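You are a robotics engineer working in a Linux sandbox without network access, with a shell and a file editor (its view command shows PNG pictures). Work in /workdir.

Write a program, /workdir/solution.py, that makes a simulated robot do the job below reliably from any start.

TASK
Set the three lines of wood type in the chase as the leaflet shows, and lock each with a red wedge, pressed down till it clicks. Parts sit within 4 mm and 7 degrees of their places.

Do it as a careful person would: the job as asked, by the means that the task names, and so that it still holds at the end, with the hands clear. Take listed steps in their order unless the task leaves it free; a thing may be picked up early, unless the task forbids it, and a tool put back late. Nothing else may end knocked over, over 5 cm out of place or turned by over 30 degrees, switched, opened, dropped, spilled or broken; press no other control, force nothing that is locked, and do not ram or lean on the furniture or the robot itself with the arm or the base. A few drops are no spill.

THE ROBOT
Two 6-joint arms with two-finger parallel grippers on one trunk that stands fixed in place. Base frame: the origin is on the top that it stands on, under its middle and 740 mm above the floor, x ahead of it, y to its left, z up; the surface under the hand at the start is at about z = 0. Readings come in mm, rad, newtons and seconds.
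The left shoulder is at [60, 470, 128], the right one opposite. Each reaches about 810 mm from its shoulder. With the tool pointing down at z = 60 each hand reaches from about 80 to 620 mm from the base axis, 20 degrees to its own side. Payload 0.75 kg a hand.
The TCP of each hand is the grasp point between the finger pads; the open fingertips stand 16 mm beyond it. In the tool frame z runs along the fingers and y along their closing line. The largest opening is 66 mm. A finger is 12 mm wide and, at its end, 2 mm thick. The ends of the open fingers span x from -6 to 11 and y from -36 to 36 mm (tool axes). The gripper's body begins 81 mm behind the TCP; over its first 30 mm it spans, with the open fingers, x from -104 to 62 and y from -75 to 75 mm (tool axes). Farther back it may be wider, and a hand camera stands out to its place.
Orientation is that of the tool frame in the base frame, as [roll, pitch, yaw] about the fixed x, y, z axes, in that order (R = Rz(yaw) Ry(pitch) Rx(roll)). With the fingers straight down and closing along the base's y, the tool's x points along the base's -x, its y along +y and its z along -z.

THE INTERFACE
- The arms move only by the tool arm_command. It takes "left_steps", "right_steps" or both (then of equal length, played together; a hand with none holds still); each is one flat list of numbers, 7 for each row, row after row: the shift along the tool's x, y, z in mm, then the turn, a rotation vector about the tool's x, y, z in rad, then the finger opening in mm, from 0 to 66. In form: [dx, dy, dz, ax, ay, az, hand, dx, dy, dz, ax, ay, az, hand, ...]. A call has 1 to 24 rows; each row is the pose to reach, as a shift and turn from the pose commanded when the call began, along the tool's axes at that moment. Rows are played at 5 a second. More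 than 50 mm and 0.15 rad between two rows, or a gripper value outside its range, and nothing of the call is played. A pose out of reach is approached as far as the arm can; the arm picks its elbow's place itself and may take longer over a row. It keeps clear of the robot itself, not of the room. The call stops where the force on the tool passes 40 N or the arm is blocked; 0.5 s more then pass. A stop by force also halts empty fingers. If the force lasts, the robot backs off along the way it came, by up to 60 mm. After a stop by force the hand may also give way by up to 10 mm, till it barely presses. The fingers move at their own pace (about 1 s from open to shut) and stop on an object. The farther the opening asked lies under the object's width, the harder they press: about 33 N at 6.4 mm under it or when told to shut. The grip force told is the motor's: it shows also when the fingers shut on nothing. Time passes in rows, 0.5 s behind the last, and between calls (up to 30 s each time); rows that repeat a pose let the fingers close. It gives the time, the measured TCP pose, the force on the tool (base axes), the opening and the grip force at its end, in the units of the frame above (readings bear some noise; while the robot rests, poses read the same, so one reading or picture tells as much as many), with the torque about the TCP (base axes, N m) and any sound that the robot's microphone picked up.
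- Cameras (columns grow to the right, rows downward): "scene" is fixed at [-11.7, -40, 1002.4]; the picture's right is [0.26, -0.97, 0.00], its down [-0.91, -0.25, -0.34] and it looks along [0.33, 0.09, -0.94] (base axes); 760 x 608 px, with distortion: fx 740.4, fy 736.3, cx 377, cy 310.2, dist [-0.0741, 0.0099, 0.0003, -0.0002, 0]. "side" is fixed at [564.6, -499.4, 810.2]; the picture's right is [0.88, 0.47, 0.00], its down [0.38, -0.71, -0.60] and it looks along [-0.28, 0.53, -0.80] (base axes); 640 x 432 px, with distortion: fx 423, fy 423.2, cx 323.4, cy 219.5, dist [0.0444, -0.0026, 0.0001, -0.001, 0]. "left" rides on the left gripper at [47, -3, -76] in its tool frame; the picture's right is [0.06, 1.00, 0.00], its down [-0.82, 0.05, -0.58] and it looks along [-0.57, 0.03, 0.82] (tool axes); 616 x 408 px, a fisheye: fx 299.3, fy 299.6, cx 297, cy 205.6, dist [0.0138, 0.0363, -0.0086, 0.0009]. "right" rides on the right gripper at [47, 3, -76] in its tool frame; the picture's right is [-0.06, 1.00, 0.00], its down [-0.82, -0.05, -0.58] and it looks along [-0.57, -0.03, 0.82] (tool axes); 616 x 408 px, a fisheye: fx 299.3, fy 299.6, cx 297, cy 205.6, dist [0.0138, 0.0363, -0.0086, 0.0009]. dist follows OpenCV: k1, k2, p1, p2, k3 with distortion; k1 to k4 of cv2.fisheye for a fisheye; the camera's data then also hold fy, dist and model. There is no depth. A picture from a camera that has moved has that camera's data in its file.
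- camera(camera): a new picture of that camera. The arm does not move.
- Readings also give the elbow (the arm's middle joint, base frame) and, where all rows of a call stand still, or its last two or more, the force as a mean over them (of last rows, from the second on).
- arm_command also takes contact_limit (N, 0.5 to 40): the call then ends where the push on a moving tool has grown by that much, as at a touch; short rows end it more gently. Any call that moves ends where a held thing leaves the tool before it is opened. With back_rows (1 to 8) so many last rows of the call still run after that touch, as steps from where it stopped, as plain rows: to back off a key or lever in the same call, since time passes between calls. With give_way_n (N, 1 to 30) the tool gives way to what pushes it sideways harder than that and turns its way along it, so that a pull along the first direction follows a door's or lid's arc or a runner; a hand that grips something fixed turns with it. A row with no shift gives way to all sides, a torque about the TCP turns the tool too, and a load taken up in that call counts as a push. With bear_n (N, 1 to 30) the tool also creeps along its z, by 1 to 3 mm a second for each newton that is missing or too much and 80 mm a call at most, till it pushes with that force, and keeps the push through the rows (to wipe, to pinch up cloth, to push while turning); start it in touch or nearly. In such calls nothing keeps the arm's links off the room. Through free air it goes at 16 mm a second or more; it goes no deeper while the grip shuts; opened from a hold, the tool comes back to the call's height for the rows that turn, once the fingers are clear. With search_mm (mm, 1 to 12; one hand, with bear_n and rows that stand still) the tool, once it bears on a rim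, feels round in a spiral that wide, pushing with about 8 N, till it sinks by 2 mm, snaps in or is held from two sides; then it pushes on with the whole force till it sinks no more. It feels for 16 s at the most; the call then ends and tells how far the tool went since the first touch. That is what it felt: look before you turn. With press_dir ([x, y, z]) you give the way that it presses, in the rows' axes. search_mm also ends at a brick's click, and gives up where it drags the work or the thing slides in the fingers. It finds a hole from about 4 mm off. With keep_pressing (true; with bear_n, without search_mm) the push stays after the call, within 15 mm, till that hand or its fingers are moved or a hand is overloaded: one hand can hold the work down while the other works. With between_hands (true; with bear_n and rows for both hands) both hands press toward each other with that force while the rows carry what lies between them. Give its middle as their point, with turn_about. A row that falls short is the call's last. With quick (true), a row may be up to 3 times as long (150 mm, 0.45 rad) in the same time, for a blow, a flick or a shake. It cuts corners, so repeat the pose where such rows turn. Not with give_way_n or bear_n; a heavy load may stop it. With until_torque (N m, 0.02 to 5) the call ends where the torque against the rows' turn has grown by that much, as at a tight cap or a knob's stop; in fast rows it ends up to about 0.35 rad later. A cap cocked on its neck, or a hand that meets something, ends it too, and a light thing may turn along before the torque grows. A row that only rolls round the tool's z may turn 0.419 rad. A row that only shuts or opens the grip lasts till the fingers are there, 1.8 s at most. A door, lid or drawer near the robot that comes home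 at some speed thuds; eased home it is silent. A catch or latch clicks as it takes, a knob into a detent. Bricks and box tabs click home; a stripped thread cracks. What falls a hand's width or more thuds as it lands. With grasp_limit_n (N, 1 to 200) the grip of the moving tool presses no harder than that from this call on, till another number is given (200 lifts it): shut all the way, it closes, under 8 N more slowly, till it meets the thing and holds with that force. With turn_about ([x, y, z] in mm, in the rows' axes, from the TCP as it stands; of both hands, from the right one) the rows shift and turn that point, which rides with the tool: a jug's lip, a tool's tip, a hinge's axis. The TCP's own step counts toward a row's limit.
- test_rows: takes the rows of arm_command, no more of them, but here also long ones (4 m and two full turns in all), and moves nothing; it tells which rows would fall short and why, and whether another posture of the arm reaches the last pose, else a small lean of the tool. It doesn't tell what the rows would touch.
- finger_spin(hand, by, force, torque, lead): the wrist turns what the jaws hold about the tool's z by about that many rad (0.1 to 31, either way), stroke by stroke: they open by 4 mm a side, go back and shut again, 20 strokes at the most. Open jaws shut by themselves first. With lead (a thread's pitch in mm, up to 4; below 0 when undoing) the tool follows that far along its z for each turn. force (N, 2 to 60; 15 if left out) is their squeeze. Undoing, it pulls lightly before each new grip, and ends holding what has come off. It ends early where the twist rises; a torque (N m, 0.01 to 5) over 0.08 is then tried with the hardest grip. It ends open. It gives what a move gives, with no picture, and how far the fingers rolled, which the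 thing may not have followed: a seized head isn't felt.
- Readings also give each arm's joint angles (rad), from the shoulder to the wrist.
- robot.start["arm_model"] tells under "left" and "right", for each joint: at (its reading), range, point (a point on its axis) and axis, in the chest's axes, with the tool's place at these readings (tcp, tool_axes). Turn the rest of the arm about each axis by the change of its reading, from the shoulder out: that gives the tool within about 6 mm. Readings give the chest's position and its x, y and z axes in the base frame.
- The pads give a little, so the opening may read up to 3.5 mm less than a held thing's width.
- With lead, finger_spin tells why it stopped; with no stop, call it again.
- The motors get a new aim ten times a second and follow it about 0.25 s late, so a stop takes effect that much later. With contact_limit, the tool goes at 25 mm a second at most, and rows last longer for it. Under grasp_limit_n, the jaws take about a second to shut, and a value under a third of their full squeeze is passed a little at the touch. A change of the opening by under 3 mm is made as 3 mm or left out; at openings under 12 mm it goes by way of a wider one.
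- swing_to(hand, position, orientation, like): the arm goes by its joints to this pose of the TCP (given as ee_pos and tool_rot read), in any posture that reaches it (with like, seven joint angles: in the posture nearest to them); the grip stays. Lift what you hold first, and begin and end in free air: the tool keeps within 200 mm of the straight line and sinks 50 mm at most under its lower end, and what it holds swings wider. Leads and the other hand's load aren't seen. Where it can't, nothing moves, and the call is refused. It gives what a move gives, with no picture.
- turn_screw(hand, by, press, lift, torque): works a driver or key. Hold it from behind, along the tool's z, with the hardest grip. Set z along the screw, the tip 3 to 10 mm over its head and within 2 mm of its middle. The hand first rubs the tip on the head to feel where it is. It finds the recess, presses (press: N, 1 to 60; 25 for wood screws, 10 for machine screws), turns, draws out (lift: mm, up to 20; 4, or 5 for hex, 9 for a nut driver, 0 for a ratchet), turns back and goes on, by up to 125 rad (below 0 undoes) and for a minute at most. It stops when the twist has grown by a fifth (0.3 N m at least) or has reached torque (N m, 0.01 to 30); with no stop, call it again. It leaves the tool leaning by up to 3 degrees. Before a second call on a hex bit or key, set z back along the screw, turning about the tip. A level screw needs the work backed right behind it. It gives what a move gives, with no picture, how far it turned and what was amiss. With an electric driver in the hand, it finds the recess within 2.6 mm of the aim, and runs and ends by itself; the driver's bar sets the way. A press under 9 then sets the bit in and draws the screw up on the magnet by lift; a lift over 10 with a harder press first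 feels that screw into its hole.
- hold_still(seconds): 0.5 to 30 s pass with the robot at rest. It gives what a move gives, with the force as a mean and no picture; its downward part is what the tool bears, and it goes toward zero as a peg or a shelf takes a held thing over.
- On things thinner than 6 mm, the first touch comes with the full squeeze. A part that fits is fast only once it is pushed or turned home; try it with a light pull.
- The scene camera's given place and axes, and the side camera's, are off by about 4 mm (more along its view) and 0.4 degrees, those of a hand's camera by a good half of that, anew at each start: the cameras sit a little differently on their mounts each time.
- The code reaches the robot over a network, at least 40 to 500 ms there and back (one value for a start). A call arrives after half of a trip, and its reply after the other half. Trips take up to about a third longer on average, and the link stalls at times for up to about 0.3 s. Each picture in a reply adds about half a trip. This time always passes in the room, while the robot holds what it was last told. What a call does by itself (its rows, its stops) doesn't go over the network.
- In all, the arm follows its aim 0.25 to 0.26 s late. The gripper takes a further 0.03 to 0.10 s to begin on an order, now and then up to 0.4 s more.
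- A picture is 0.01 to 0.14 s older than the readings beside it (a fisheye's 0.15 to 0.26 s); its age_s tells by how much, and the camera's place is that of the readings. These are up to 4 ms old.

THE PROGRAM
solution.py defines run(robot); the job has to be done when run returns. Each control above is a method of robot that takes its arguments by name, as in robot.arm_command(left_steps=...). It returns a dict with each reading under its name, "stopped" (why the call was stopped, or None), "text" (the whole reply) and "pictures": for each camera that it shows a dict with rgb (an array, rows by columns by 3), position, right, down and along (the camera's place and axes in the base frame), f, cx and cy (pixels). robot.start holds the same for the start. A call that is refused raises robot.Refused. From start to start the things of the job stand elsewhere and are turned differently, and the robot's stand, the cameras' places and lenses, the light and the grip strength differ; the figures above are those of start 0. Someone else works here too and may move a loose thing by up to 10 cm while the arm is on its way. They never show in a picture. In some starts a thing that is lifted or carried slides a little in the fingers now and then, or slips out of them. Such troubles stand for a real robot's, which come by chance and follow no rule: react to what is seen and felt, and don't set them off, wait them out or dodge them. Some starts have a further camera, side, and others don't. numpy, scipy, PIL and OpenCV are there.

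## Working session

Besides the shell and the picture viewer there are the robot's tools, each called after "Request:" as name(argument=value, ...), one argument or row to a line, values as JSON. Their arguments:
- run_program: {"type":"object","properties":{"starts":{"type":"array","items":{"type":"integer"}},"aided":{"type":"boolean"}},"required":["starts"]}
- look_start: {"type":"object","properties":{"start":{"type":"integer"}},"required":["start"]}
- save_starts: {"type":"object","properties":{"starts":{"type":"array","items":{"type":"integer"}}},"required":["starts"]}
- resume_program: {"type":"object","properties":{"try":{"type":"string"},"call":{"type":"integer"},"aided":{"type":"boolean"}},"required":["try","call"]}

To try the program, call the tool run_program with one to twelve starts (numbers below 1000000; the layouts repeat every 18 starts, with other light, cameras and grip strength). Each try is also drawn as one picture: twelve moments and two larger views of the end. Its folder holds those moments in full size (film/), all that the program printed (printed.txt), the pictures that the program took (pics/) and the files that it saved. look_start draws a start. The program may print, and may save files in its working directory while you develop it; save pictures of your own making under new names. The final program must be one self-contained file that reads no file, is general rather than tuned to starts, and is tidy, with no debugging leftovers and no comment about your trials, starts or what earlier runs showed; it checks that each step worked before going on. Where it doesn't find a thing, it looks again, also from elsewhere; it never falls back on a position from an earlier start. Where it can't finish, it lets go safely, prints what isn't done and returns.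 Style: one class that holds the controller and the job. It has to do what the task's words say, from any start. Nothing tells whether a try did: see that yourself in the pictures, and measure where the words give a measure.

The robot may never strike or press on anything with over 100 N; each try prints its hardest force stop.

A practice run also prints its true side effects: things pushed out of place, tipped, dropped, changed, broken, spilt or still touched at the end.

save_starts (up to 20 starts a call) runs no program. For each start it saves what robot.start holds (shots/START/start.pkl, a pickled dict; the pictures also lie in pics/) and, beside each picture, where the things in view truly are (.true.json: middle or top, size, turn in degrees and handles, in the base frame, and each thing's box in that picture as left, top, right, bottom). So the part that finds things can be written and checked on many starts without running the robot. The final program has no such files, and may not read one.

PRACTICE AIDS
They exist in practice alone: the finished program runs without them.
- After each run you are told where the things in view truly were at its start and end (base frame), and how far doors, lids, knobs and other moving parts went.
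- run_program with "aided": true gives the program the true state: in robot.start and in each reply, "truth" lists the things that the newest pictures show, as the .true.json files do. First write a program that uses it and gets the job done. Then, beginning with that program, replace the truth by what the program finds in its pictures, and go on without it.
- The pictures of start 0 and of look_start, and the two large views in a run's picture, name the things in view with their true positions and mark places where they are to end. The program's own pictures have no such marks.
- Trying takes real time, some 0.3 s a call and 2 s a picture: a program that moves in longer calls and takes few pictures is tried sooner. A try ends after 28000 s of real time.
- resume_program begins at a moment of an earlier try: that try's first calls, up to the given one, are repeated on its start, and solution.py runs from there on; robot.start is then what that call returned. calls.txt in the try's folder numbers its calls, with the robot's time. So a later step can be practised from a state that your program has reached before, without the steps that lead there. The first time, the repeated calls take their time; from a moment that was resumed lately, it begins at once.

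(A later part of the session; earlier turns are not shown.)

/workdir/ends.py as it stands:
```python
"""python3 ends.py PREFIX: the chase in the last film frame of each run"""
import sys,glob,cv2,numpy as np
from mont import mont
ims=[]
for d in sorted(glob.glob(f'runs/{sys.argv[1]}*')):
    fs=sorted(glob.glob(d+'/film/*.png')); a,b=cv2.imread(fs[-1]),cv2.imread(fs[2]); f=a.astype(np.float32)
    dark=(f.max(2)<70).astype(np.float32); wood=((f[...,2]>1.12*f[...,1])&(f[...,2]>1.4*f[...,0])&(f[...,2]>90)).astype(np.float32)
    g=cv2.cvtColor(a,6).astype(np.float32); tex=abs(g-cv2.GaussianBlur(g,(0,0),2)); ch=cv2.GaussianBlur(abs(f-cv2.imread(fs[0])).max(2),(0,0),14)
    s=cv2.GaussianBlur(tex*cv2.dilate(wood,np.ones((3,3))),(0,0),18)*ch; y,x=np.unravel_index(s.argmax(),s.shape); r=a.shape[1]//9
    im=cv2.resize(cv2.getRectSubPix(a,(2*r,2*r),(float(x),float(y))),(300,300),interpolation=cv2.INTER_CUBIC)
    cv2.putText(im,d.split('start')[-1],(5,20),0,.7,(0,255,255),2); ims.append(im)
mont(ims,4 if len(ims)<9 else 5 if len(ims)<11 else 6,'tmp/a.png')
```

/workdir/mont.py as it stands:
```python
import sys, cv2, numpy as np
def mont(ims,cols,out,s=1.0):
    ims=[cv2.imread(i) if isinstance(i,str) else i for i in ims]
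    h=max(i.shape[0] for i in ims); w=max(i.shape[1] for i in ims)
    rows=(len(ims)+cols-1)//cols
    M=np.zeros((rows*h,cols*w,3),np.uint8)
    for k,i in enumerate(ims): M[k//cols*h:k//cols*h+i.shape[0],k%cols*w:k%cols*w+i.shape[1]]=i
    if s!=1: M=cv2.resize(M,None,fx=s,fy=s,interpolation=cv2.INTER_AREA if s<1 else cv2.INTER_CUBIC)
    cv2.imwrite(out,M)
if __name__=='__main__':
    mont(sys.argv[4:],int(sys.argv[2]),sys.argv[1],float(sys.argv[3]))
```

```bash
cd /workdir && md5sum solution.py src.py tmp/final_v10.py && python3 ends.py 031; ls runs | tail -15; cat tmp/meas026.py
```

```text
1ba2c09c1a42b03a0c06a9862263b8ed  solution.py
1ba2c09c1a42b03a0c06a9862263b8ed  src.py
1ba2c09c1a42b03a0c06a9862263b8ed  tmp/final_v10.py
029_start87431
030_start177
030_start73110
031_start111121
031_start14599
031_start204812
031_start28604
031_start345681
031_start39999
031_start52402
031_start567892
031_start66011
031_start7002
031_start777773
031_start90006
import numpy as np
K="T E A R leaf flower G L U E C R E A T".split()
D={168:"261 68 179|196 20 179|242 118 179|240 18 179|220 118 179|295 18 179|208 69 179|241 69 179|263 68 179|285 68 179|218 19 179|198 118 179|262 18 179|308 67 179|264 118 179|286 117 179",
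169:"401 -82 -86|455 -143 -86|349 -39 -86|451 -99 -86|355 -128 -86|448 -44 -86|405 -135 94|403 -102 -86|400 -80 -86|399 -58 -86|397 -36 -86|357 -149 -86|450 -77 -86|353 -106 -86|351 -84 -86|350 -62 -86",
170:"260 36 79|304 3 79|312 46 79|308 25 79|211 44 79|205 11 79|270 88 79|264 56 79|259 34 79|255 13 79|300 -19 79|321 90 79|316 68 79|219 87 79|215 66 79|224 109 79",
171:"289 42 -178|227 -10 -178|336 45 -178|271 -8 -178|246 91 -178|327 -5 -178|237 41 2|270 42 -178|292 42 -178|314 44 -178|249 -9 -178|224 89 -178|293 -7 -178|268 91 -178|290 92 -178|312 93 -178",
172:"375 29 1|351 -20 1|416 78 1|373 -20 1|372 78 1|339 77 1|428 30 -179|395 30 1|373 29 1|351 29 1|395 -20 1|439 -19 1|417 -19 1|329 28 1|394 78 1|438 79 1",
173:"367 -6 -85|422 -66 -85|314 36 -85|418 -22 -85|416 0 -85|413 33 -85|372 -59 -85|369 -26 -85|367 -4 -85|365 18 -85|319 -31 -85|323 -74 -85|320 -53 -85|363 40 -84|318 -9 -85|316 13 -85",
174:"351 47 85|399 19 85|305 93 85|401 41 85|302 49 85|299 16 85|356 100 85|352 67 85|350 45 85|349 23 85|396 -3 85|406 107 85|404 85 85|347 1 85|303 71 85|307 115 85",
175:"306 34 54|332 -15 54|291 97 54|345 3 54|265 62 54|246 35 54|337 77 -126|318 50 54|305 32 54|291 15 54|279 -3 54|383 57 54|371 39 54|358 21 54|278 79 54|304 115 54",
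176:"338 -62 70|377 -102 70|306 -6 70|299 -27 70|399 -39 70|279 -79 71|356 -13 70|344 -44 70|337 -64 70|331 -86 70|392 -60 70|407 -19 70|291 -48 70|369 -122 70|384 -81 70|313 15 70",
177:"297 42 -162|251 -24 -162|263 84 -162|293 -11 -162|242 77 -162|346 6 -162|247 26 18|278 37 -162|299 44 -162|320 49 -162|326 103 -162|221 71 -162|314 -4 -162|341 57 -162|284 90 -162|305 97 -163",
178:"263 36 -78|324 -17 -78|205 71 -78|214 28 -78|223 -15 -78|304 81 -78|273 -16 -78|267 17 -78|262 38 -78|257 60 -78|320 5 -78|228 -37 -78|311 48 -78|254 81 -78|316 27 -78|210 49 -78",
179:"308 42 171|236 3 171|296 95 171|280 -3 171|274 98 171|335 -12 171|255 50 -9|288 45 171|310 42 171|332 39 171|361 84 172|252 101 171|302 -6 171|353 35 171|317 91 171|339 88 171"}
L=(("T","E","A","R","leaf"),("flower","G","L","U","E"),("C","R","E","A","T","E"))
S=[]
for n,l in enumerate(L):
    e=75.08
    for k in l:
        w=22 if len(k)==1 else 44; S.append((k,e-w/2,49.3*(1-n))); e-=w
for s,t in D.items():
    r=np.array([[float(v) for v in p.split()] for p in t.split('|')]); c=r[0]; a=np.radians(c[2])
    R=np.array([[np.cos(a),np.sin(a)],[-np.sin(a),np.cos(a)]]); wd=wa=0; used=set()
    for k,p in zip(K,r[1:]):
        q=R@(p[:2]-c[:2]); d,i=min((np.hypot(q[0]-x,q[1]-y),i) for i,(kk,x,y) in enumerate(S) if kk==k); used.add(i)
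        m=180 if k=='flower' else 360; wd=max(wd,d); wa=max(wa,abs((p[2]-c[2]+m/2)%m-m/2))
    print(s,'worst %.1f mm %.0f deg'%(wd,wa),len(used),'slots')
```

```bash
cd /workdir && wc -l solution.py && cat solution.py | head -700
```

```text
1948 solution.py
"""Sets three lines of wood type in a chase and locks each line with a wedge.

One Kalman filter holds the errors of the arms and cameras and the pose of every part. Each picture
updates it from the letter faces, the chase's edges, the wedges' outlines and the fingertips.
Lengths are in mm, angles in rad, and poses are 4 x 4 matrices.
"""
import itertools
from types import SimpleNamespace as Record

import cv2
import numpy as np
from numpy.linalg import LinAlgError, inv, norm
from scipy.linalg import block_diag
from scipy.ndimage import gaussian_filter1d
from scipy.optimize import least_squares
from scipy.spatial.transform import Rotation

X, Y, Z = 0, 1, 2
EYE = np.eye(4)

# The leaflet: each line from the closed end of its channel to the red end.
LINES = (("T", "E", "A", "R", "leaf"), ("flower", "G", "L", "U", "E"), ("C", "R", "E", "A", "T", "E"))
GLYPHS = ("T", "E", "A", "R", "G", "L", "U", "C", "F", "P", "leaf", "flower")
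FACE, RELIEF = 10.75, 1.5       # the raised letter: its mean height over the block's middle, and its depth
MARKS = np.array([(8.0, 0, 0), (-8, 0, 0), (0, 8, 0), (0, -8, 0)])      # the points by which a side is tracked
WEDGE = (16.0, 29.5, 20.5)
WEDGE_TIP, WEDGE_TAPER = 9.1, 7.6

# The chase. Its x axis points from the red end to the closed end.
PITCH, HALF_WIDTH, HALF_LENGTH, FLOOR, WALL, RED_FROM = 49.3, 15.74, 75.08, 5.0, 14.0, -59.1
OUTER, OUTER_TOP, CHAMFER = (87.0, 77.0), 12.0, (1.6, 2.0)
BOARD = 6.0                     # thickness of the boards that the parts lie on
SKYLINE = 30.0                  # height of the tallest part
LEAFLET_FOOT, LEAFLET_SLOPE, LEAFLET_HALF = 500.0, 0.72, 235.0
TABLE_HALF = 590.0              # a wall may stand just beyond

# The robot.
UPPER_ARM, FOREARM, HAND = 305.94, 300.0, 200.0
JOINT_LOW = np.array([-1.31, -1.45, 0.33, -2.7, 0.35, -2.8])
JOINT_HIGH = np.array([1.31, 1.33, 2.75, 2.7, 2.1, 2.8])
TIP, PAD, WIDE = 16.0, 3.0, 66.0
TIP_CORNERS = np.array(list(itertools.product((-2.0, 8.0), (-22.0, 22.0), (TIP,))))
BODY_LOW, BODY_HIGH = np.array([-104.0, -75, -160]), np.array([62.0, 75, -81])
BODY_CORNERS = np.array(list(itertools.product(*zip(BODY_LOW, BODY_HIGH)))
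                        + list(itertools.product((-45, 45), (-45, 45), (-240,))))

# Colour contrasts on which edges are looked for.
BRIGHT_FLOOR, OUTSIDE, RED_FLOOR, RED_TINT, RED_AMOUNT, NOT_FINGER = range(6)


# ---------------------------------------------------------------------------------------- geometry

def pose(turn, place):
    result = np.eye(4)
    result[:3, :3], result[:3, 3] = turn, place
    return result


def shift(x, y, z):
    return pose(EYE[:3, :3], (x, y, z))


def spin(axis, angle):
    i, j = (axis + 1) % 3, (axis + 2) % 3
    result = np.eye(4)
    result[i, i] = result[j, j] = np.cos(angle)
    result[j, i], result[i, j] = np.sin(angle), -np.sin(angle)
    return result


def flat(x, y, z, yaw):
    return shift(x, y, z) @ spin(Z, yaw)


def nudge(twist):
    """The pose for a shift and a rotation vector."""
    return pose(cv2.Rodrigues(np.array(twist[3:], float))[0], twist[:3])


def twist_of(frame):
    return np.r_[frame[:3, 3], Rotation.from_matrix(frame[:3, :3]).as_rotvec()]


def apply(frame, points):
    return np.asarray(points, float) @ frame[:3, :3].T + frame[:3, 3]


def adjoint(frame):
    result = np.zeros((6, 6))
    result[:3, :3] = result[3:, 3:] = frame[:3, :3]
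    result[:3, 3:] = np.cross(frame[:3, 3], frame[:3, :3].T).T
    return result


def unit(vectors):
    return vectors / (norm(vectors, axis=-1, keepdims=True) + 1e-12)


def raised(frame, height):
    return shift(0, 0, height) @ frame


def heading(frame):
    """The yaw of a part, taken from its y axis, or from its x axis where the y axis is upright."""
    if abs(frame[Z, Y]) > 0.8:
        return np.arctan2(frame[Y, X], frame[X, X])
    return np.arctan2(-frame[X, Y], frame[Y, Y])


def are_apart(frame, other, distance):
    offset = twist_of(inv(frame) @ other)
    return norm(offset[:3]) > distance or norm(offset[3:]) > 0.1


def squared(frame):
    """The turn by right angles that is nearest to that of a pose."""
    return pose(max(Rotation.create_group("O").as_matrix(), key=lambda turn: (turn * frame[:3, :3]).sum()), (0, 0, 0))


def size_of(kind):
    return np.array(WEDGE if kind == "wedge" else (22.0 if len(kind) == 1 else 44.0, 30.0, 23.0))


def corners_of(kind):
    if kind != "wedge":
        return np.array(list(itertools.product((-0.5, 0.5), repeat=3))) * size_of(kind)
    thick, long, high = np.array(WEDGE) / 2
    profile = ((thick, high), (thick, WEDGE_TAPER - high), (WEDGE_TIP / 2, -high))
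    return np.array([(side * x, y, z) for side in (-1, 1) for y in (-long, long) for x, z in profile])


def width_in(grip, kind):
    """How wide a part is between the fingers; grip is the tool's pose on it."""
    return round(abs(grip[:3, Y]) @ size_of(kind) + 0.1)


def underside(kind, frame):
    return apply(frame, corners_of(kind))[:, Z].min()


def resting(kind, frame, level):
    """The pose moved up or down till the part stands on that level."""
    return raised(frame, level - underside(kind, frame))


# ---------------------------------------------------------------------------------------- the arms

def forward(q):
    """The tool's pose from the shoulder."""
    wrist = spin(Z, q[0]) @ spin(Y, q[1]) @ shift(0, 0, UPPER_ARM) @ spin(Y, q[2]) @ shift(0, 0, FOREARM)
    return wrist @ spin(Z, q[3]) @ spin(Y, q[4]) @ spin(Z, q[5]) @ shift(0, 0, HAND)


def inverse(tool, least_bend=0.0):
    """The joint angles for a pose; one that is too far is approached with the elbow at least_bend."""
    x, y, z = tool[:3, 3] - HAND * tool[:3, Z]
    cosine = (x * x + y * y + z * z - UPPER_ARM ** 2 - FOREARM ** 2) / (2 * UPPER_ARM * FOREARM)
    bend = max(np.arccos(np.clip(cosine, -1, 1)), least_bend)
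    swing = np.arctan2(y, x)
    lift = np.arctan2(np.hypot(x, y), z) - np.arctan2(FOREARM * np.sin(bend), UPPER_ARM + FOREARM * np.cos(bend))
    rest = (spin(Z, swing) @ spin(Y, lift + bend)).T @ tool
    return np.array([swing, lift, bend, np.arctan2(rest[1, 2], rest[0, 2]),
                     np.arccos(np.clip(rest[2, 2], -1, 1)), np.arctan2(rest[2, 1], -rest[2, 0])])


def levers(q):
    """How far the upper arm, the forearm and the hand each stand out sideways, in metres."""
    return np.array([UPPER_ARM * np.sin(q[1]), FOREARM * np.sin(q[1] + q[2]),
                     HAND * np.sin(q[1] + q[2] + q[4]) * np.cos(q[3])]) / 1000


def joint_errors(q):
    """The matrix that maps 6 offsets, 6 gains and 3 sags under gravity to the joints' true errors."""
    sag = np.zeros((6, 3))
    sag[[4, 2, 1], [0, 1, 2]] = np.cumsum(levers(q)[::-1] * (2.9, 15.7, 26.5))
    return np.c_[np.eye(6), np.diag(q - (0, 0.6, 1.1, 0, 1.4, 0)), sag]


def friction(q):
    """Middle and half width of the band in which a joint's command lies without moving the joint."""
    upper, fore, hand = levers(q)
    load = upper + 0.45 * fore - 0.3
    return (np.array([0, -4.5 - 47 * load, 7.5 - 42.6 * fore, 0, -4.7 * hand, 0]) / 1000,
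            np.array([2.6, max(19 + 40 * load, 8), 7.1, 1.9, 2.8, 3.1]) / 1000)


def hand_depth(points, opening):
    """How deep points in the tool frame lie in the fingers or the gripper's body; below 0 outside."""
    x, y, back = points[:, X], abs(points[:, Y]) - opening / 2, TIP - points[:, Z]
    finger = np.min([back, 100 - back, y, 1.8 + 0.45 * back - y, x + 2 + 0.37 * back, 8 + 0.2 * back - x], axis=0)
    return np.maximum(finger, np.minimum(points - BODY_LOW, BODY_HIGH - points).min(axis=1))


def room_depth(tool, q, leaflet_y):
    """How far the gripper's body or the upper arm reaches into the table, the leaflet, the mast or the sides."""
    x, y, z = apply(tool, BODY_CORNERS).T
    table = np.where(abs(y) > 450, 45, BOARD + 6) - z
    leaflet = np.minimum((x - LEAFLET_FOOT - LEAFLET_SLOPE * z) * 0.8, LEAFLET_HALF - abs(y - leaflet_y))
    mast = apply(inv(tool), [(0, 0, height) for height in range(0, 420, 30)])
    beside_mast = norm(mast - np.clip(mast, BODY_LOW - (0, 0, 80), BODY_HIGH + (0, 0, 40)), axis=1)
    elbow_out = UPPER_ARM * np.sin(0.2 - q[1]) * abs(np.sin(q[0]))
    return max(table.max(), leaflet.max(), 60 - beside_mast.min(), abs(y).max() - TABLE_HALF, elbow_out - 75)


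# ---------------------------------------------------------------------------------------- pictures

def make_view(picture):
    image = np.asarray(picture["rgb"], np.float32)
    focal, centre = np.array([picture["f"], picture.get("fy", picture["f"])]), (picture["cx"], picture["cy"])
    axes = Rotation.from_matrix(np.array([picture["right"], picture["down"], picture["along"]]).T)
    red, green, blue = np.moveaxis(image, -1, 0)
    view = Record(image=image, wood=0.65 * np.log(red + 10) + 2 * (red - blue) / (red + blue + 20),
                  focal=focal, centre=np.array(centre),
                  dist=np.array(picture.get("dist", np.zeros(5)), float), fisheye=picture.get("model") == "fisheye",
                  stated=pose(axes.as_matrix(), picture["position"]), blind=np.zeros(image.shape[:2], np.uint8))
    if view.fisheye:
        rows, columns = np.indices(view.blind.shape)
        view.blind[np.hypot(columns - centre[0], rows - centre[1]) > 1.1 * focal[0]] = 1
    return view


def project(view, frame, points):
    """The pixels of points that are given in a frame whose pose is seen from the camera."""
    points, k = apply(frame, points), view.dist
    if view.fisheye:
        radius = np.hypot(points[..., 0], points[..., 1]) + 1e-9
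        angle = np.minimum(np.arctan2(radius, points[..., 2]), 1.5)
        bent = angle * np.polyval([k[3], k[2], k[1], k[0], 1], angle ** 2)
        return points[..., :2] * (bent / radius)[..., None] * view.focal + view.centre
    x, y = points[..., 0] / points[..., 2], points[..., 1] / points[..., 2]
    square = x * x + y * y
    gain = np.polyval([k[4], k[1], k[0], 1], square)
    return np.stack([x * gain + 2 * k[2] * x * y + k[3] * (square + 2 * x * x),
                     y * gain + k[2] * (square + 2 * y * y) + 2 * k[3] * x * y], -1) * view.focal + view.centre


def unproject(view, camera, pixels, height):
    """The points at that height which the pixels show."""
    lens = np.array([[view.focal[0], 0, view.centre[0]], [0, view.focal[1], view.centre[1]], [0, 0, 1]])
    undistort = cv2.fisheye.undistortPoints if view.fisheye else cv2.undistortPoints
    rays = undistort(np.array(pixels, float).reshape(-1, 1, 2), lens, view.dist)[:, 0]
    rays = np.c_[rays, np.ones(len(rays))] @ camera[:3, :3].T
    return camera[:3, 3] + rays * ((height - camera[Z, 3]) / np.minimum(rays[:, Z], -1e-3))[:, None]


def sample(image, pixels):
    grid = pixels.reshape(len(pixels), -1, 2).astype(np.float32)
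    values = cv2.remap(image, grid, None, cv2.INTER_LINEAR, borderMode=cv2.BORDER_REPLICATE)
    return values.reshape(pixels.shape[:-1] + image.shape[2:])


def is_blind(view, pixels):
    grid = pixels.reshape(len(pixels), -1, 2).astype(np.float32)
    return cv2.remap(view.blind, grid, None, cv2.INTER_NEAREST, borderValue=1).reshape(pixels.shape[:-1]) > 0


def raster(width, height, density):
    """Points of a rectangle in the xy plane, row by row, as in a picture taken from above."""
    x, y = np.meshgrid((np.arange(round(width * density)) + 0.5) / density - width / 2,
                       height / 2 - (np.arange(round(height * density)) + 0.5) / density)
    return np.stack([x, y, 0 * x], -1)


def pixels_per_mm(view, frame):
    pixels = project(view, frame, [(0, 0, 0), (1, 0, 0), (0, 1, 0)])
    return np.sqrt(abs(np.linalg.det(pixels[1:] - pixels[0])))


def contrasts(colours):
    red, green, blue = np.moveaxis(colours, -1, 0)
    total = red + green + blue
    return np.stack([0.3 * green + 0.7 * blue, 1.8 * green - 0.8 * red, red - green,
                     200 * (red - 2 * green + blue) / (total + 20), red - 2 * green + blue, 40 * np.log(total + 30)])


def find_edges(view, frame, edges, reach):
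    """Looks across model edges for a rise in contrast. Gives which are in view, which found, where, and normals."""
    points, along, rising, contrast = edges[:, :3], edges[:, 3:6], edges[:, 6:9], edges[:, 9].astype(int)
    pixels = project(view, frame, points)
    tangents = unit(project(view, frame, points + along) - pixels)
    normals = tangents[:, ::-1] * (1, -1)
    normals *= np.sign(((project(view, frame, points + rising) - pixels) * normals).sum(1))[:, None]
    steps = np.arange(-reach - 2, reach + 2.1, 0.5)
    across = pixels[:, None] + steps[:, None] * normals[:, None]
    strips = across[:, None] + np.arange(-2, 3)[:, None, None] * tangents[:, None, None]
    rows = np.arange(len(edges))
    all_slopes = 2 * gaussian_filter1d(contrasts(sample(view.image, strips).mean(1)), 1.5, axis=2, order=1)
    slopes = all_slopes[contrast, rows]
    best = slopes[:, 4:-4].argmax(1) + 4
    if contrast[0] == RED_TINT:     # the tint picks the edge, but is biased to its darker side
        slopes = all_slopes[RED_AMOUNT]
        best = np.where(abs(steps - steps[best, None]) <= 1.5, slopes, -np.inf).argmax(1)
    before, peak, after = (slopes[rows, best + step] for step in (-1, 0, 1))
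    offsets = steps[best] + 0.25 * (before - after) / np.minimum(before - 2 * peak + after, -1e-6)
    in_view = (contrast == NOT_FINGER) | ~is_blind(view, across).any(1)
    found = in_view & (peak >= before) & (peak >= after) & (peak > 2.5)
    return in_view, found, pixels + offsets[:, None] * normals, normals


def edge_rows(start, end, count, rising, contrast):
    start, end = np.array(start, float), np.array(end, float)
    return [np.r_[start + (end - start) * share, unit(end - start), rising, contrast]
            for share in (np.arange(count) + 0.5) / count]


def chase_edges(eye):
    """The chase's edges that show steeply enough from a point in its frame."""
    def rim(axis, at, side, top):
        profile = ((at, FLOOR), (at, top - CHAMFER[1]), (at + side * CHAMFER[0], top))
        return min(profile, key=lambda p: side * (p[0] - eye[axis]) / (eye[Z] - p[1]))

    rows = []
    for line, side in itertools.product((-1, 0, 1), (-1, 1)):
        middle = line * PITCH
        y, z = rim(Y, middle + side * HALF_WIDTH, side, OUTER_TOP if line == side else WALL)
        rows += edge_rows((-55, y, z), (68, y, z), 20, (0, -side, 0), BRIGHT_FLOOR)
        x, z = rim(X, side * HALF_LENGTH, side, OUTER_TOP)
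        rows += edge_rows((x, middle - 10, z), (x, middle + 10, z), 6, (-side, 0, 0),
                          BRIGHT_FLOOR if side > 0 else RED_FLOOR)
        rows += edge_rows((RED_FROM, middle, FLOOR), (RED_FROM, middle + side * 10, FLOOR), 3, (1, 0, 0), BRIGHT_FLOOR)
    for side in (-1, 1):
        x, y = side * np.array(OUTER)
        z = 0 if side * eye[Y] > OUTER[Y] else OUTER_TOP
        rows += edge_rows((-82, y, z), (82, y, z), 21, (0, side, 0), OUTSIDE)
        z = 0 if side * eye[X] > OUTER[X] else OUTER_TOP
        rows += edge_rows((x, -72, z), (x, 72, z), 21, (side, 0, 0), OUTSIDE)
< truncated lines 328-446 >
...loat)
        side = unit(np.gradient(points, axis=0))[:, ::-1] * (width / 2, -width / 2)
        fill(np.r_[points + side, (points - side)[::-1]], value)

    image = np.zeros((30 * density, int(size_of(kind)[X]) * density), np.uint8)
    stem, bar = [(6, -12), (6, 12)], [(-5.5, 0), (8, 0)]
    head, foot = [(-8, 10), (8, 10)], [(-8, -10), (8, -10)]
    bowl = [(8, 10)] + arc(-0.5, 4.5, 5.5, 5.5, 90, 270) + [(8, -1)]
    letters = {"T": [head, [(0, -12), (0, 12)]], "E": [stem, head, bar, foot], "F": [stem, head, bar],
               "L": [stem, foot], "P": [stem, bowl], "R": [stem, bowl, [(-0.5, -1), (-6, -12)]],
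               "A": [[(-6, -12), (-0.5, 12)], [(6, -12), (0.5, 12)], [(-4, -4.5), (4, -4.5)]],
               "U": [[(-6, 12)] + arc(0, -4, 6, 6, 180, 360) + [(6, 12)]], "C": [arc(0, 0, 6.3, 10, 145, -145)],
               "G": [arc(0, 0, 6.3, 10, 145, -175), [(-8.2, -1.5), (0.6, -1.5)]]}
    if kind == "leaf":
        share = np.linspace(0, 0.999, 40)
        rim = np.c_[33 * share - 19.3, 10.2 * np.sin(np.pi * share ** 1.15) ** 0.72]
        fill(np.r_[rim, rim[::-1] * (1, -1)])
        stroke([(13, 0), (19, 0)], 2)
    elif kind == "flower":
        for x in (-10, 10):
            for angle in np.arange(6) * np.pi / 3:
                fill(arc(x + 5.6 * np.sin(angle), 5.6 * np.cos(angle), 3.3, 3.3, 0, 360))
            fill(arc(x, 0, 5, 5, 0, 360))
            fill(arc(x, 0, 2.4, 2.4, 0, 360), 0)
    else:
        for points in letters[kind]:
            stroke(points, 4.2)
    return image.astype(np.float32)


def glyph_template(kind, density, blur, parallax=(0, 0)):
    """How dark a face looks; parallax is how far its top seems shifted, which bares the letter's walls."""
    face = FACES[kind]
    layers = [cv2.warpAffine(face, np.float32([[1, 0, 8 * share * parallax[X]], [0, 1, -8 * share * parallax[Y]]]),
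                             face.shape[::-1]) for share in (1, 0, -1)]
    dark = 1.3 * np.max(layers, axis=0) - 0.3 * layers[0]
    return cv2.resize(cv2.GaussianBlur(dark, (0, 0), 8 * blur), None, fx=density / 8, fy=density / 8,
                      interpolation=cv2.INTER_AREA)


FACES = {kind: draw_glyph(kind) for kind in GLYPHS}
COARSE_FACES = {kind: -glyph_template(kind, 1, 0.7)[1:-1, 1:-1] for kind in GLYPHS}


def search_glyphs(view, face, kinds, reach, angles):
    """Matches the faces of these kinds round a pose. Gives score, kind and pose of each, the best first."""
    span = int(max(size_of(kind)[X] for kind in kinds))
    grid = raster(span - 2 + 2 * reach, 28 + 2 * reach, 1)
    best = {kind: (-1.0, kind, face) for kind in kinds}
    for angle in angles:
        turned = face @ spin(Z, angle)
        patch = sample(view.wood, project(view, turned, grid))
        for kind in kinds:
            trim = (span - int(size_of(kind)[X])) // 2
            scores = cv2.matchTemplate(patch[:, trim:patch.shape[1] - trim], COARSE_FACES[kind], cv2.TM_CCOEFF_NORMED)
            _, score, _, (column, row) = cv2.minMaxLoc(scores)
            if score > best[kind][0]:
                best[kind] = score, kind, turned @ shift(column - reach, reach - row, 0)
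    return sorted(best.values(), key=lambda match: -match[0])


def align_glyph(view, face, kind):
    """Warps a face onto the picture. Gives the score, four marks on it, their pixels and their weights."""
    width = size_of(kind)[X]
    grid = raster(width, 30, 2)
    eye, scale = inv(face)[:3, 3], pixels_per_mm(view, face)
    parallax = -RELIEF / 2 * eye[:2] / eye[Z]
    used = (abs(grid[..., :2] + parallax) < (width / 2 - 1, 14)).all(-1)
    open_view = used & ~is_blind(view, project(view, face, grid))
    used = open_view if open_view.sum() > 0.7 * used.sum() else used
    template = glyph_template(kind, 2, np.hypot(1 / scale, 0.3), parallax)
    dy, dx = np.gradient(template, -0.5, 0.5)
    dxx, dyy = np.gradient(dx, 0.5, axis=1)[used], np.gradient(dy, -0.5, axis=0)[used]
    grid, ink, dx, dy = grid[used], template[used], dx[used], dy[used]
    x, y = grid[:, X], grid[:, Y]
    shading = np.c_[0 * x + 1, x, y, x * x, x * y, y * y]
    basis = np.c_[dx, dx * x, dx * y, dy, dy * x, dy * y, ink, ink * x, ink * y, dxx, dyy, np.hypot(dx, dy), shading]
    solver = inv(basis.T @ basis + np.diag(np.r_[0, 100, 100, 0, 100, 100, np.zeros(12)])) @ basis.T
    warped = face.copy()
    for _ in range(6):
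        seen = sample(view.wood, project(view, warped, grid))
        weights = solver @ seen
        contrast = max(-weights[6], 0.05)
        step = np.clip(weights[:6] / contrast, *np.outer((-1, 1), (1.5, 0.08, 0.08) * 2)).reshape(2, 3)
        warped[:, [3, X, Y]] += warped[:, :2] @ step
    stretch = np.linalg.svd((inv(face) @ warped)[:2, :2], compute_uv=False)
    evened = np.c_[seen, ink] - shading[:, :3] @ np.linalg.lstsq(shading[:, :3], np.c_[seen, ink], rcond=None)[0]
    score = -np.corrcoef(evened.T)[0, 1] if abs(stretch - 1).max() < 0.22 and contrast > 0.2 else 0.0
    pixels = project(view, warped, MARKS)
    to_plane = inv(np.c_[pixels[0] - pixels[1], pixels[2] - pixels[3]] / 16)
    to_warp = np.einsum("im,ak->aimk", np.linalg.pinv(np.c_[np.ones(4), MARKS[:, :2]]), to_plane).reshape(6, 8)
    noise = np.std(seen - basis @ weights) / contrast * np.hypot(5, 6 / scale) + 0.05
    spread = noise ** 2 * (solver @ solver.T)[:6, :6] + np.diag(np.square((0.15, 0.04, 0.01, 0.15, 0.01, 0.04)))
    return Record(score=score, points=MARKS + (0, 0, FACE), pixels=pixels,
                  weights=inv(np.linalg.cholesky(spread)) @ to_warp)


def is_wood(colours):
    return (colours[..., 0] > 1.05 * colours[..., 1]) & (colours[..., 0] > 1.25 * colours[..., 2])


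def faces_camera(view, face):
    return -unit(face[:3, 3]) @ face[:3, Z] > 0.45 and pixels_per_mm(view, face) > 0.8


def dark_spots(view, eye, height):
    """Places at that height where something dark lies on wood."""
    grid = raster(*[2.8 * (eye[Z, 3] - height)] * 2, 0.5) + (*eye[:2, 3], height)
    pixels = project(view, inv(eye), grid)
    colours = sample(view.image, pixels)
    ground = cv2.morphologyEx(colours, cv2.MORPH_CLOSE, np.ones((11, 11), np.uint8))
    dark = (colours[..., 0] < 0.65 * ground[..., 0]) & ~is_blind(view, pixels)
    ink, around = (cv2.GaussianBlur(mask.astype(np.float32), (0, 0), 3) for mask in (dark, is_wood(colours) & ~dark))
    peaks = (ink == cv2.dilate(ink, np.ones((7, 7), np.uint8))) & (ink > 0.16) & (around > 0.06)
    return grid[peaks][np.argsort(-ink[peaks])]


def read_block(view, face, reach, least=0.6):
    """Tells which face lies within reach of that pose before the camera: its kind and pose, or None."""
    matches = search_glyphs(view, face, GLYPHS, reach, np.arange(36) * np.pi / 18)[:3]
    matches = [(align_glyph(view, face, kind).score, kind, face) for score, kind, face in matches if score > least]
    score, kind, face = max(matches, key=lambda match: match[0], default=(0, None, None))
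    return (kind, face) if score > 0.84 else None


def read_fallen(view, eye, spot, kind):
    """Matches one face at every slant near a spot. Gives the best score and the face's pose in the room."""
    best = 0, None
    flanks = np.array(list(itertools.product((-0.4, 0, 0.4), (-0.4, 0, 0.4), (-0.5, -0.85)))) * size_of(kind)
    for slant, count in ((0, 1), (25, 6), (50, 10), (70, 12), (90, 16)):
        for turn in np.arange(count) * 2 * np.pi / count:
            face = inv(eye) @ flat(*spot, turn) @ spin(Y, np.radians(slant))
            if faces_camera(view, face):
                score, _, face = search_glyphs(view, face, (kind,), 14, np.arange(24) * np.pi / 12)[0]
                if score > 0.7:
                    wood = is_wood(sample(view.image, project(view, face, flanks))).mean()
                    score = align_glyph(view, face, kind).score + 0.3 * score + 0.2 * wood + 0.04 * (slant % 90 == 0)
                    best = max(best, (score, eye @ face), key=lambda match: match[0])
    return best


def search_outline(view, plane, size, reach, angles):
    """Matches a plain wooden rectangle round a pose. Gives the score and the pose."""
    width, height = size[:2].round().astype(int)
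    margin = max(width, height) // 2 + 2
    grid, best = raster(*[2 * (reach + margin) + 1] * 2, 1), (0.0, plane)
    for angle in angles:
        turned = plane @ spin(Z, angle)
        pixels = project(view, turned, grid)
        colours, seen = sample(view.image, pixels), ~is_blind(view, pixels)
        dy, dx = norm(np.gradient(cv2.GaussianBlur(np.log(colours + 10), (0, 0), 0.8), axis=(0, 1)), axis=-1) / 0.06
        upright = cv2.blur(np.clip(dx - 2 * dy, 0, 1) * seen, (1, height - 4))
        level = cv2.blur(np.clip(dy - 2 * dx, 0, 1) * seen, (width - 4, 1))
        sides = [np.roll(edges, side * (span // 2), axis)
                 for side in (-1, 1) for edges, span, axis in ((upright, width, 1), (level, height, 0))]
        red, green, blue = np.moveaxis(colours, -1, 0)
        plain = seen & (red > 1.42 * blue) & (red < 1.7 * green) & (dx + dy < 1.3)
        scores = (np.min(sides, 0) + np.mean(sides, 0)) / 2 * cv2.blur(np.float32(plain), (width - 7, height - 7)) ** 3
        _, score, _, (column, row) = cv2.minMaxLoc(scores[margin:-margin, margin:-margin])
        if score > best[0]:
            best = score, turned @ shift(column - reach, reach - row, 0)
    return best


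def search_chase(view, plane, reach, angles):
    """Matches the chase's pattern of red and brown round a pose. Gives the score and the pose."""
    x, y, _ = np.moveaxis(raster(168, 148, 0.25), -1, 0)
    channel = abs((y + PITCH / 2) % PITCH - PITCH / 2) < HALF_WIDTH
    inside = (abs(x) < HALF_LENGTH) & (abs(y) < PITCH + HALF_WIDTH)
    pattern = cv2.GaussianBlur(np.float32(inside * np.where(channel, x < RED_FROM, 0.45)), (0, 0), 0.7)
    red, green, blue = np.moveaxis(cv2.GaussianBlur(view.image, (0, 0), 1.5), -1, 0)
    redness = (red - green) / (red + green + blue + 30) * (view.blind == 0)
    grid, best = raster(168 + 2 * reach, 148 + 2 * reach, 0.25), (-1.0, plane)
    for angle in angles:
        turned = plane @ spin(Z, angle)
        scores = cv2.matchTemplate(sample(redness, project(view, turned, grid)), pattern, cv2.TM_CCOEFF_NORMED)
        _, score, _, (column, row) = cv2.minMaxLoc(scores)
        if score > best[0]:
            best = score, turned @ shift(4 * column - reach, reach - 4 * row, 0)
    return best


def search_leaflet(view):
    """The y of the leaflet's middle: that of the stretch of its slope which shows the most print."""
    y, z = np.meshgrid(np.arange(-440.0, 440, 2), np.arange(30.0, 130, 2))
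    pixels = project(view, inv(view.stated), np.stack([LEAFLET_FOOT + 12 + LEAFLET_SLOPE * z, y, z], -1))
    light = np.log(sample(view.image, pixels).sum(2) + 30)
    detail = abs(cv2.GaussianBlur(light, (0, 0), 0.7) - cv2.GaussianBlur(light, (0, 0), 3))
    return y[0, np.convolve(np.minimum(detail, 0.1).mean(0), np.ones(205), "same").argmax()]


class Typesetter:
    """The controller and the job. A step that fails raises RuntimeError and is then planned anew."""

    SLACK = np.array([0.7, 0.7, 0.7, 0.004, 0.004, 0.004])      # what an arm's error model leaves over
    LOOSE = np.array([1.0, 1.0, 0.0, 0.0, 0.0, 0.02])           # a part sliding on its support
    IN_LINE = np.array([0.7, 0.2, 0.0, 0.0, 0.0, 0.01])         # a block sliding in its channel
    MOVED = np.array([5.0, 5.0, 3.0, 0.1, 0.1, 0.1])            # a part that was knocked
    IN_HAND = np.array([1.5, 0.3, 1.5, 0.015, 0.05, 0.015])     # a part sliding between the fingers
    STANDING = np.array([8.0, 8.0, 3.0, 0.004, 0.004, 0.1])     # a part first seen on the table or a board
    FALLEN = np.array([10.0, 10.0, 10.0, 0.2, 0.2, 0.15])       # a part first seen after a fall
    SQUEEZE = 8.0                                               # how far under a part's width the fingers are sent

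    # How far a path may bow at the shoulder and the elbow; distance and turn of each view for calibration.
    BOWS = ((0, 0), (-0.05, 0), (-0.12, 0.05), (-0.25, 0.15), (-0.25, 0.3), (-0.45, 0.4), (0, -0.1), (0.15, -0.3))
    CALIBRATION_VIEWS = ((230, 0), (190, 0.9), (170, 2.2), (170, -0.9), (170, -2.2), (220, 1.5), (220, -1.5))

    def __init__(self, robot):
        self.robot = robot
        self.state, self.cov = np.zeros(0), np.zeros((0, 0))
        self.parts, self.spots, self.views, self.lost_at = [], [], [], {}
        self.leaflet_y, self.home, self.attempt, self.clicked = 0.0, EYE, None, False
        self.chase = self.add_body(EYE, np.zeros(6), sighted=False)
        self.arms = [self.add_arm("right", -1), self.add_arm("left", 1)]
        self.slots = self.lay_out_slots()

    @staticmethod
    def lay_out_slots():
        letters, wedges = [], []
        for number, line in enumerate(LINES):
            end, before, y = HALF_LENGTH, None, PITCH * (1 - number)
            for kind in line + ("wedge",):
                width, _, height = size_of(kind)
                x = (end - HALF_LENGTH) / 2 if kind == "wedge" else end - width / 2
                before = Record(kind=kind, line=number + 1, before=before, part=None, done=False,
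                                frame=shift(x, y, FLOOR + height / 2))
                (wedges if kind == "wedge" else letters).append(before)
                end -= width
        return letters + wedges

    # ------------------------------------------------------------------------------------ the filter

    def add_body(self, base, sigma, parent=None, **more):
        """Adds a frame whose pose on its parent is base, but for errors that the filter estimates."""
        index = len(self.state) + np.arange(len(sigma))
        self.state = np.r_[self.state, np.zeros(len(sigma))]
        self.cov = block_diag(self.cov, np.diag(np.square(sigma)))
        return Record(base=base, index=index, parent=parent, **more)

    def add_arm(self, name, side):
        start = self.robot.start
        shoulder = shift(*np.add(start["chest position"], start["arm_model"][name]["point"][1]))
        read = self.read_pose(start, name)
        q = inverse(inv(shoulder) @ read)
        stand = self.add_body(shoulder, (4, 4, 4, 0.004, 0.004, 0.004))
        links = self.add_body(None, [0.03] * 3 + [0.05] * 3 + [0.01] * 6 + [0.004] * 3, stand, q=q)
        flange = self.add_body(EYE, (1, 1, 1, 0.02, 0.02, 0.02), links)
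        tool = self.add_body(EYE, self.SLACK, flange)
        camera = self.add_body(inv(read) @ make_view(start["pictures"][name]).stated,
                               (2, 2, 2.5, 0.005, 0.005, 0.005), tool)
        return Record(name=name, side=side, stand=stand, links=links, tool=tool, camera=camera,
                      aim=q + friction(q)[0], lead=np.zeros(6), opening=WIDE, width=start[name + "_gripper_width"],
                      trust=0.25, force=np.zeros(3), held=None, parked=False, calibrated=False, finger_looks=0,
                      failed=[])

    def add_part(self, kind, frame, sigma):
```

View /workdir/tmp/a.png

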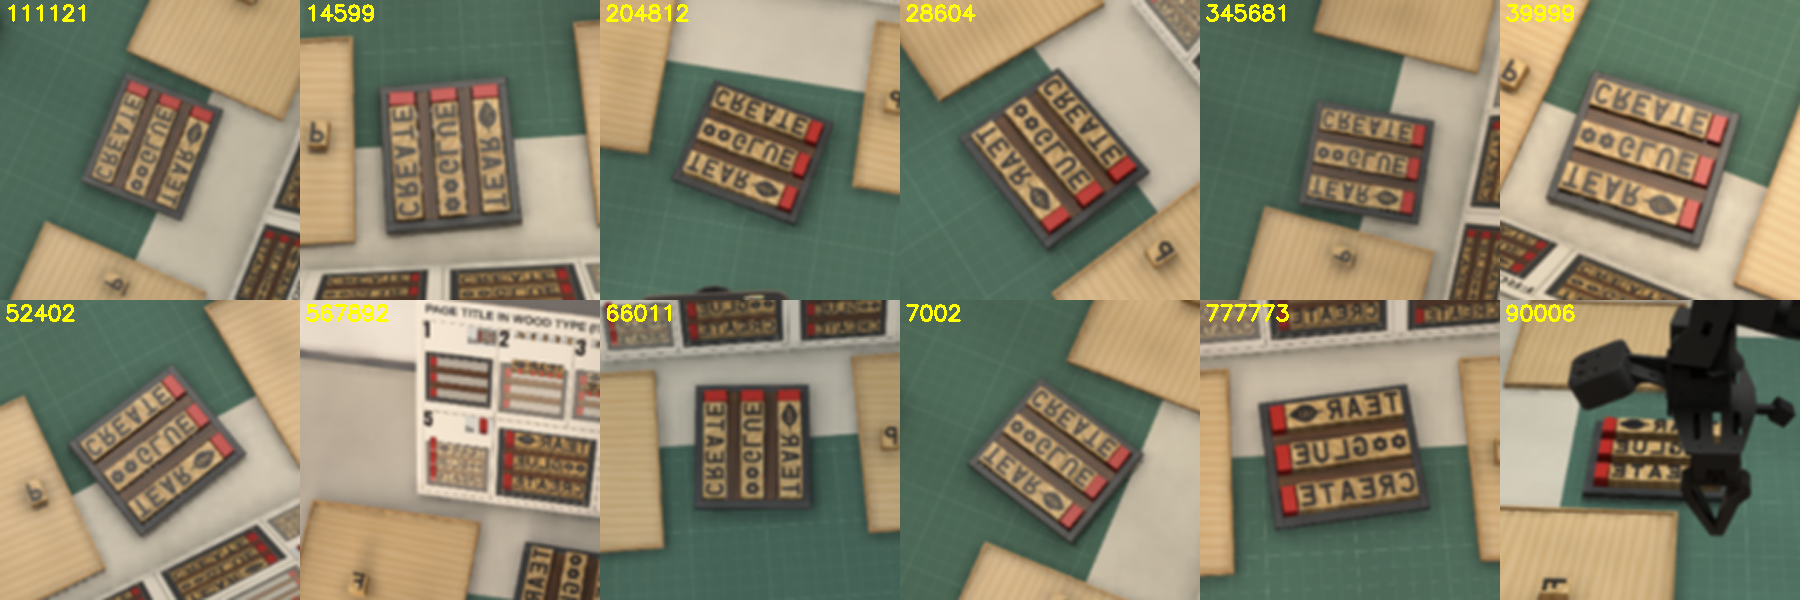

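```bash
cd /workdir && ls -la tmp/a.png runs/031_start345681 runs/031_start345681/film; cat ends.py
```

```text
-rw-r--r-- 1 agent agent 1324418 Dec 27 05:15 tmp/a.png

runs/031_start345681:
total 1512
drwxr-xr-x   4 agent agent    4096 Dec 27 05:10 .
drwxr-xr-x 133 agent agent    4096 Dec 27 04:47 ..
-rw-r--r--   1 agent agent   11881 Jan  1  1970 calls.txt
drwxr-xr-x   2 agent agent    4096 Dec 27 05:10 film
-rw-r--r--   1 agent agent 1403501 Jan  1  1970 film.png
drwxr-xr-x   2 agent agent   12288 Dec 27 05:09 pics
-rw-r--r--   1 agent agent       0 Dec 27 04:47 printed.txt
-rw-r--r--   1 agent agent  103183 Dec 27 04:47 solution.py

runs/031_start345681/film:
total 3284
drwxr-xr-x 2 agent agent   4096 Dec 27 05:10 .
drwxr-xr-x 4 agent agent   4096 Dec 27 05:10 ..
-rw-r--r-- 1 agent agent 288103 Jan  1  1970 00_0s.png
-rw-r--r-- 1 agent agent 277165 Jan  1  1970 01_39s.png
-rw-r--r-- 1 agent agent 275661 Jan  1  1970 02_74s.png
-rw-r--r-- 1 agent agent 277173 Jan  1  1970 03_128s.png
-rw-r--r-- 1 agent agent 274447 Jan  1  1970 04_178s.png
-rw-r--r-- 1 agent agent 276817 Jan  1  1970 05_268s.png
-rw-r--r-- 1 agent agent 276238 Jan  1  1970 06_373s.png
-rw-r--r-- 1 agent agent 273433 Jan  1  1970 07_546s.png
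-rw-r--r-- 1 agent agent 275852 Jan  1  1970 08_648s.png
-rw-r--r-- 1 agent agent 275016 Jan  1  1970 09_804s.png
-rw-r--r-- 1 agent agent 274023 Jan  1  1970 10_949s.png
-rw-r--r-- 1 agent agent 283832 Jan  1  1970 11_1142s.png
"""python3 ends.py PREFIX: the chase in the last film frame of each run"""
import sys,glob,cv2,numpy as np
from mont import mont
ims=[]
for d in sorted(glob.glob(f'runs/{sys.argv[1]}*')):
    fs=sorted(glob.glob(d+'/film/*.png')); a,b=cv2.imread(fs[-1]),cv2.imread(fs[2]); f=a.astype(np.float32)
    dark=(f.max(2)<70).astype(np.float32); wood=((f[...,2]>1.12*f[...,1])&(f[...,2]>1.4*f[...,0])&(f[...,2]>90)).astype(np.float32)
    g=cv2.cvtColor(a,6).astype(np.float32); tex=abs(g-cv2.GaussianBlur(g,(0,0),2)); ch=cv2.GaussianBlur(abs(f-cv2.imread(fs[0])).max(2),(0,0),14)
    s=cv2.GaussianBlur(tex*cv2.dilate(wood,np.ones((3,3))),(0,0),18)*ch; y,x=np.unravel_index(s.argmax(),s.shape); r=a.shape[1]//9
    im=cv2.resize(cv2.getRectSubPix(a,(2*r,2*r),(float(x),float(y))),(300,300),interpolation=cv2.INTER_CUBIC)
    cv2.putText(im,d.split('start')[-1],(5,20),0,.7,(0,255,255),2); ims.append(im)
mont(ims,4 if len(ims)<9 else 5 if len(ims)<11 else 6,'tmp/a.png')
```

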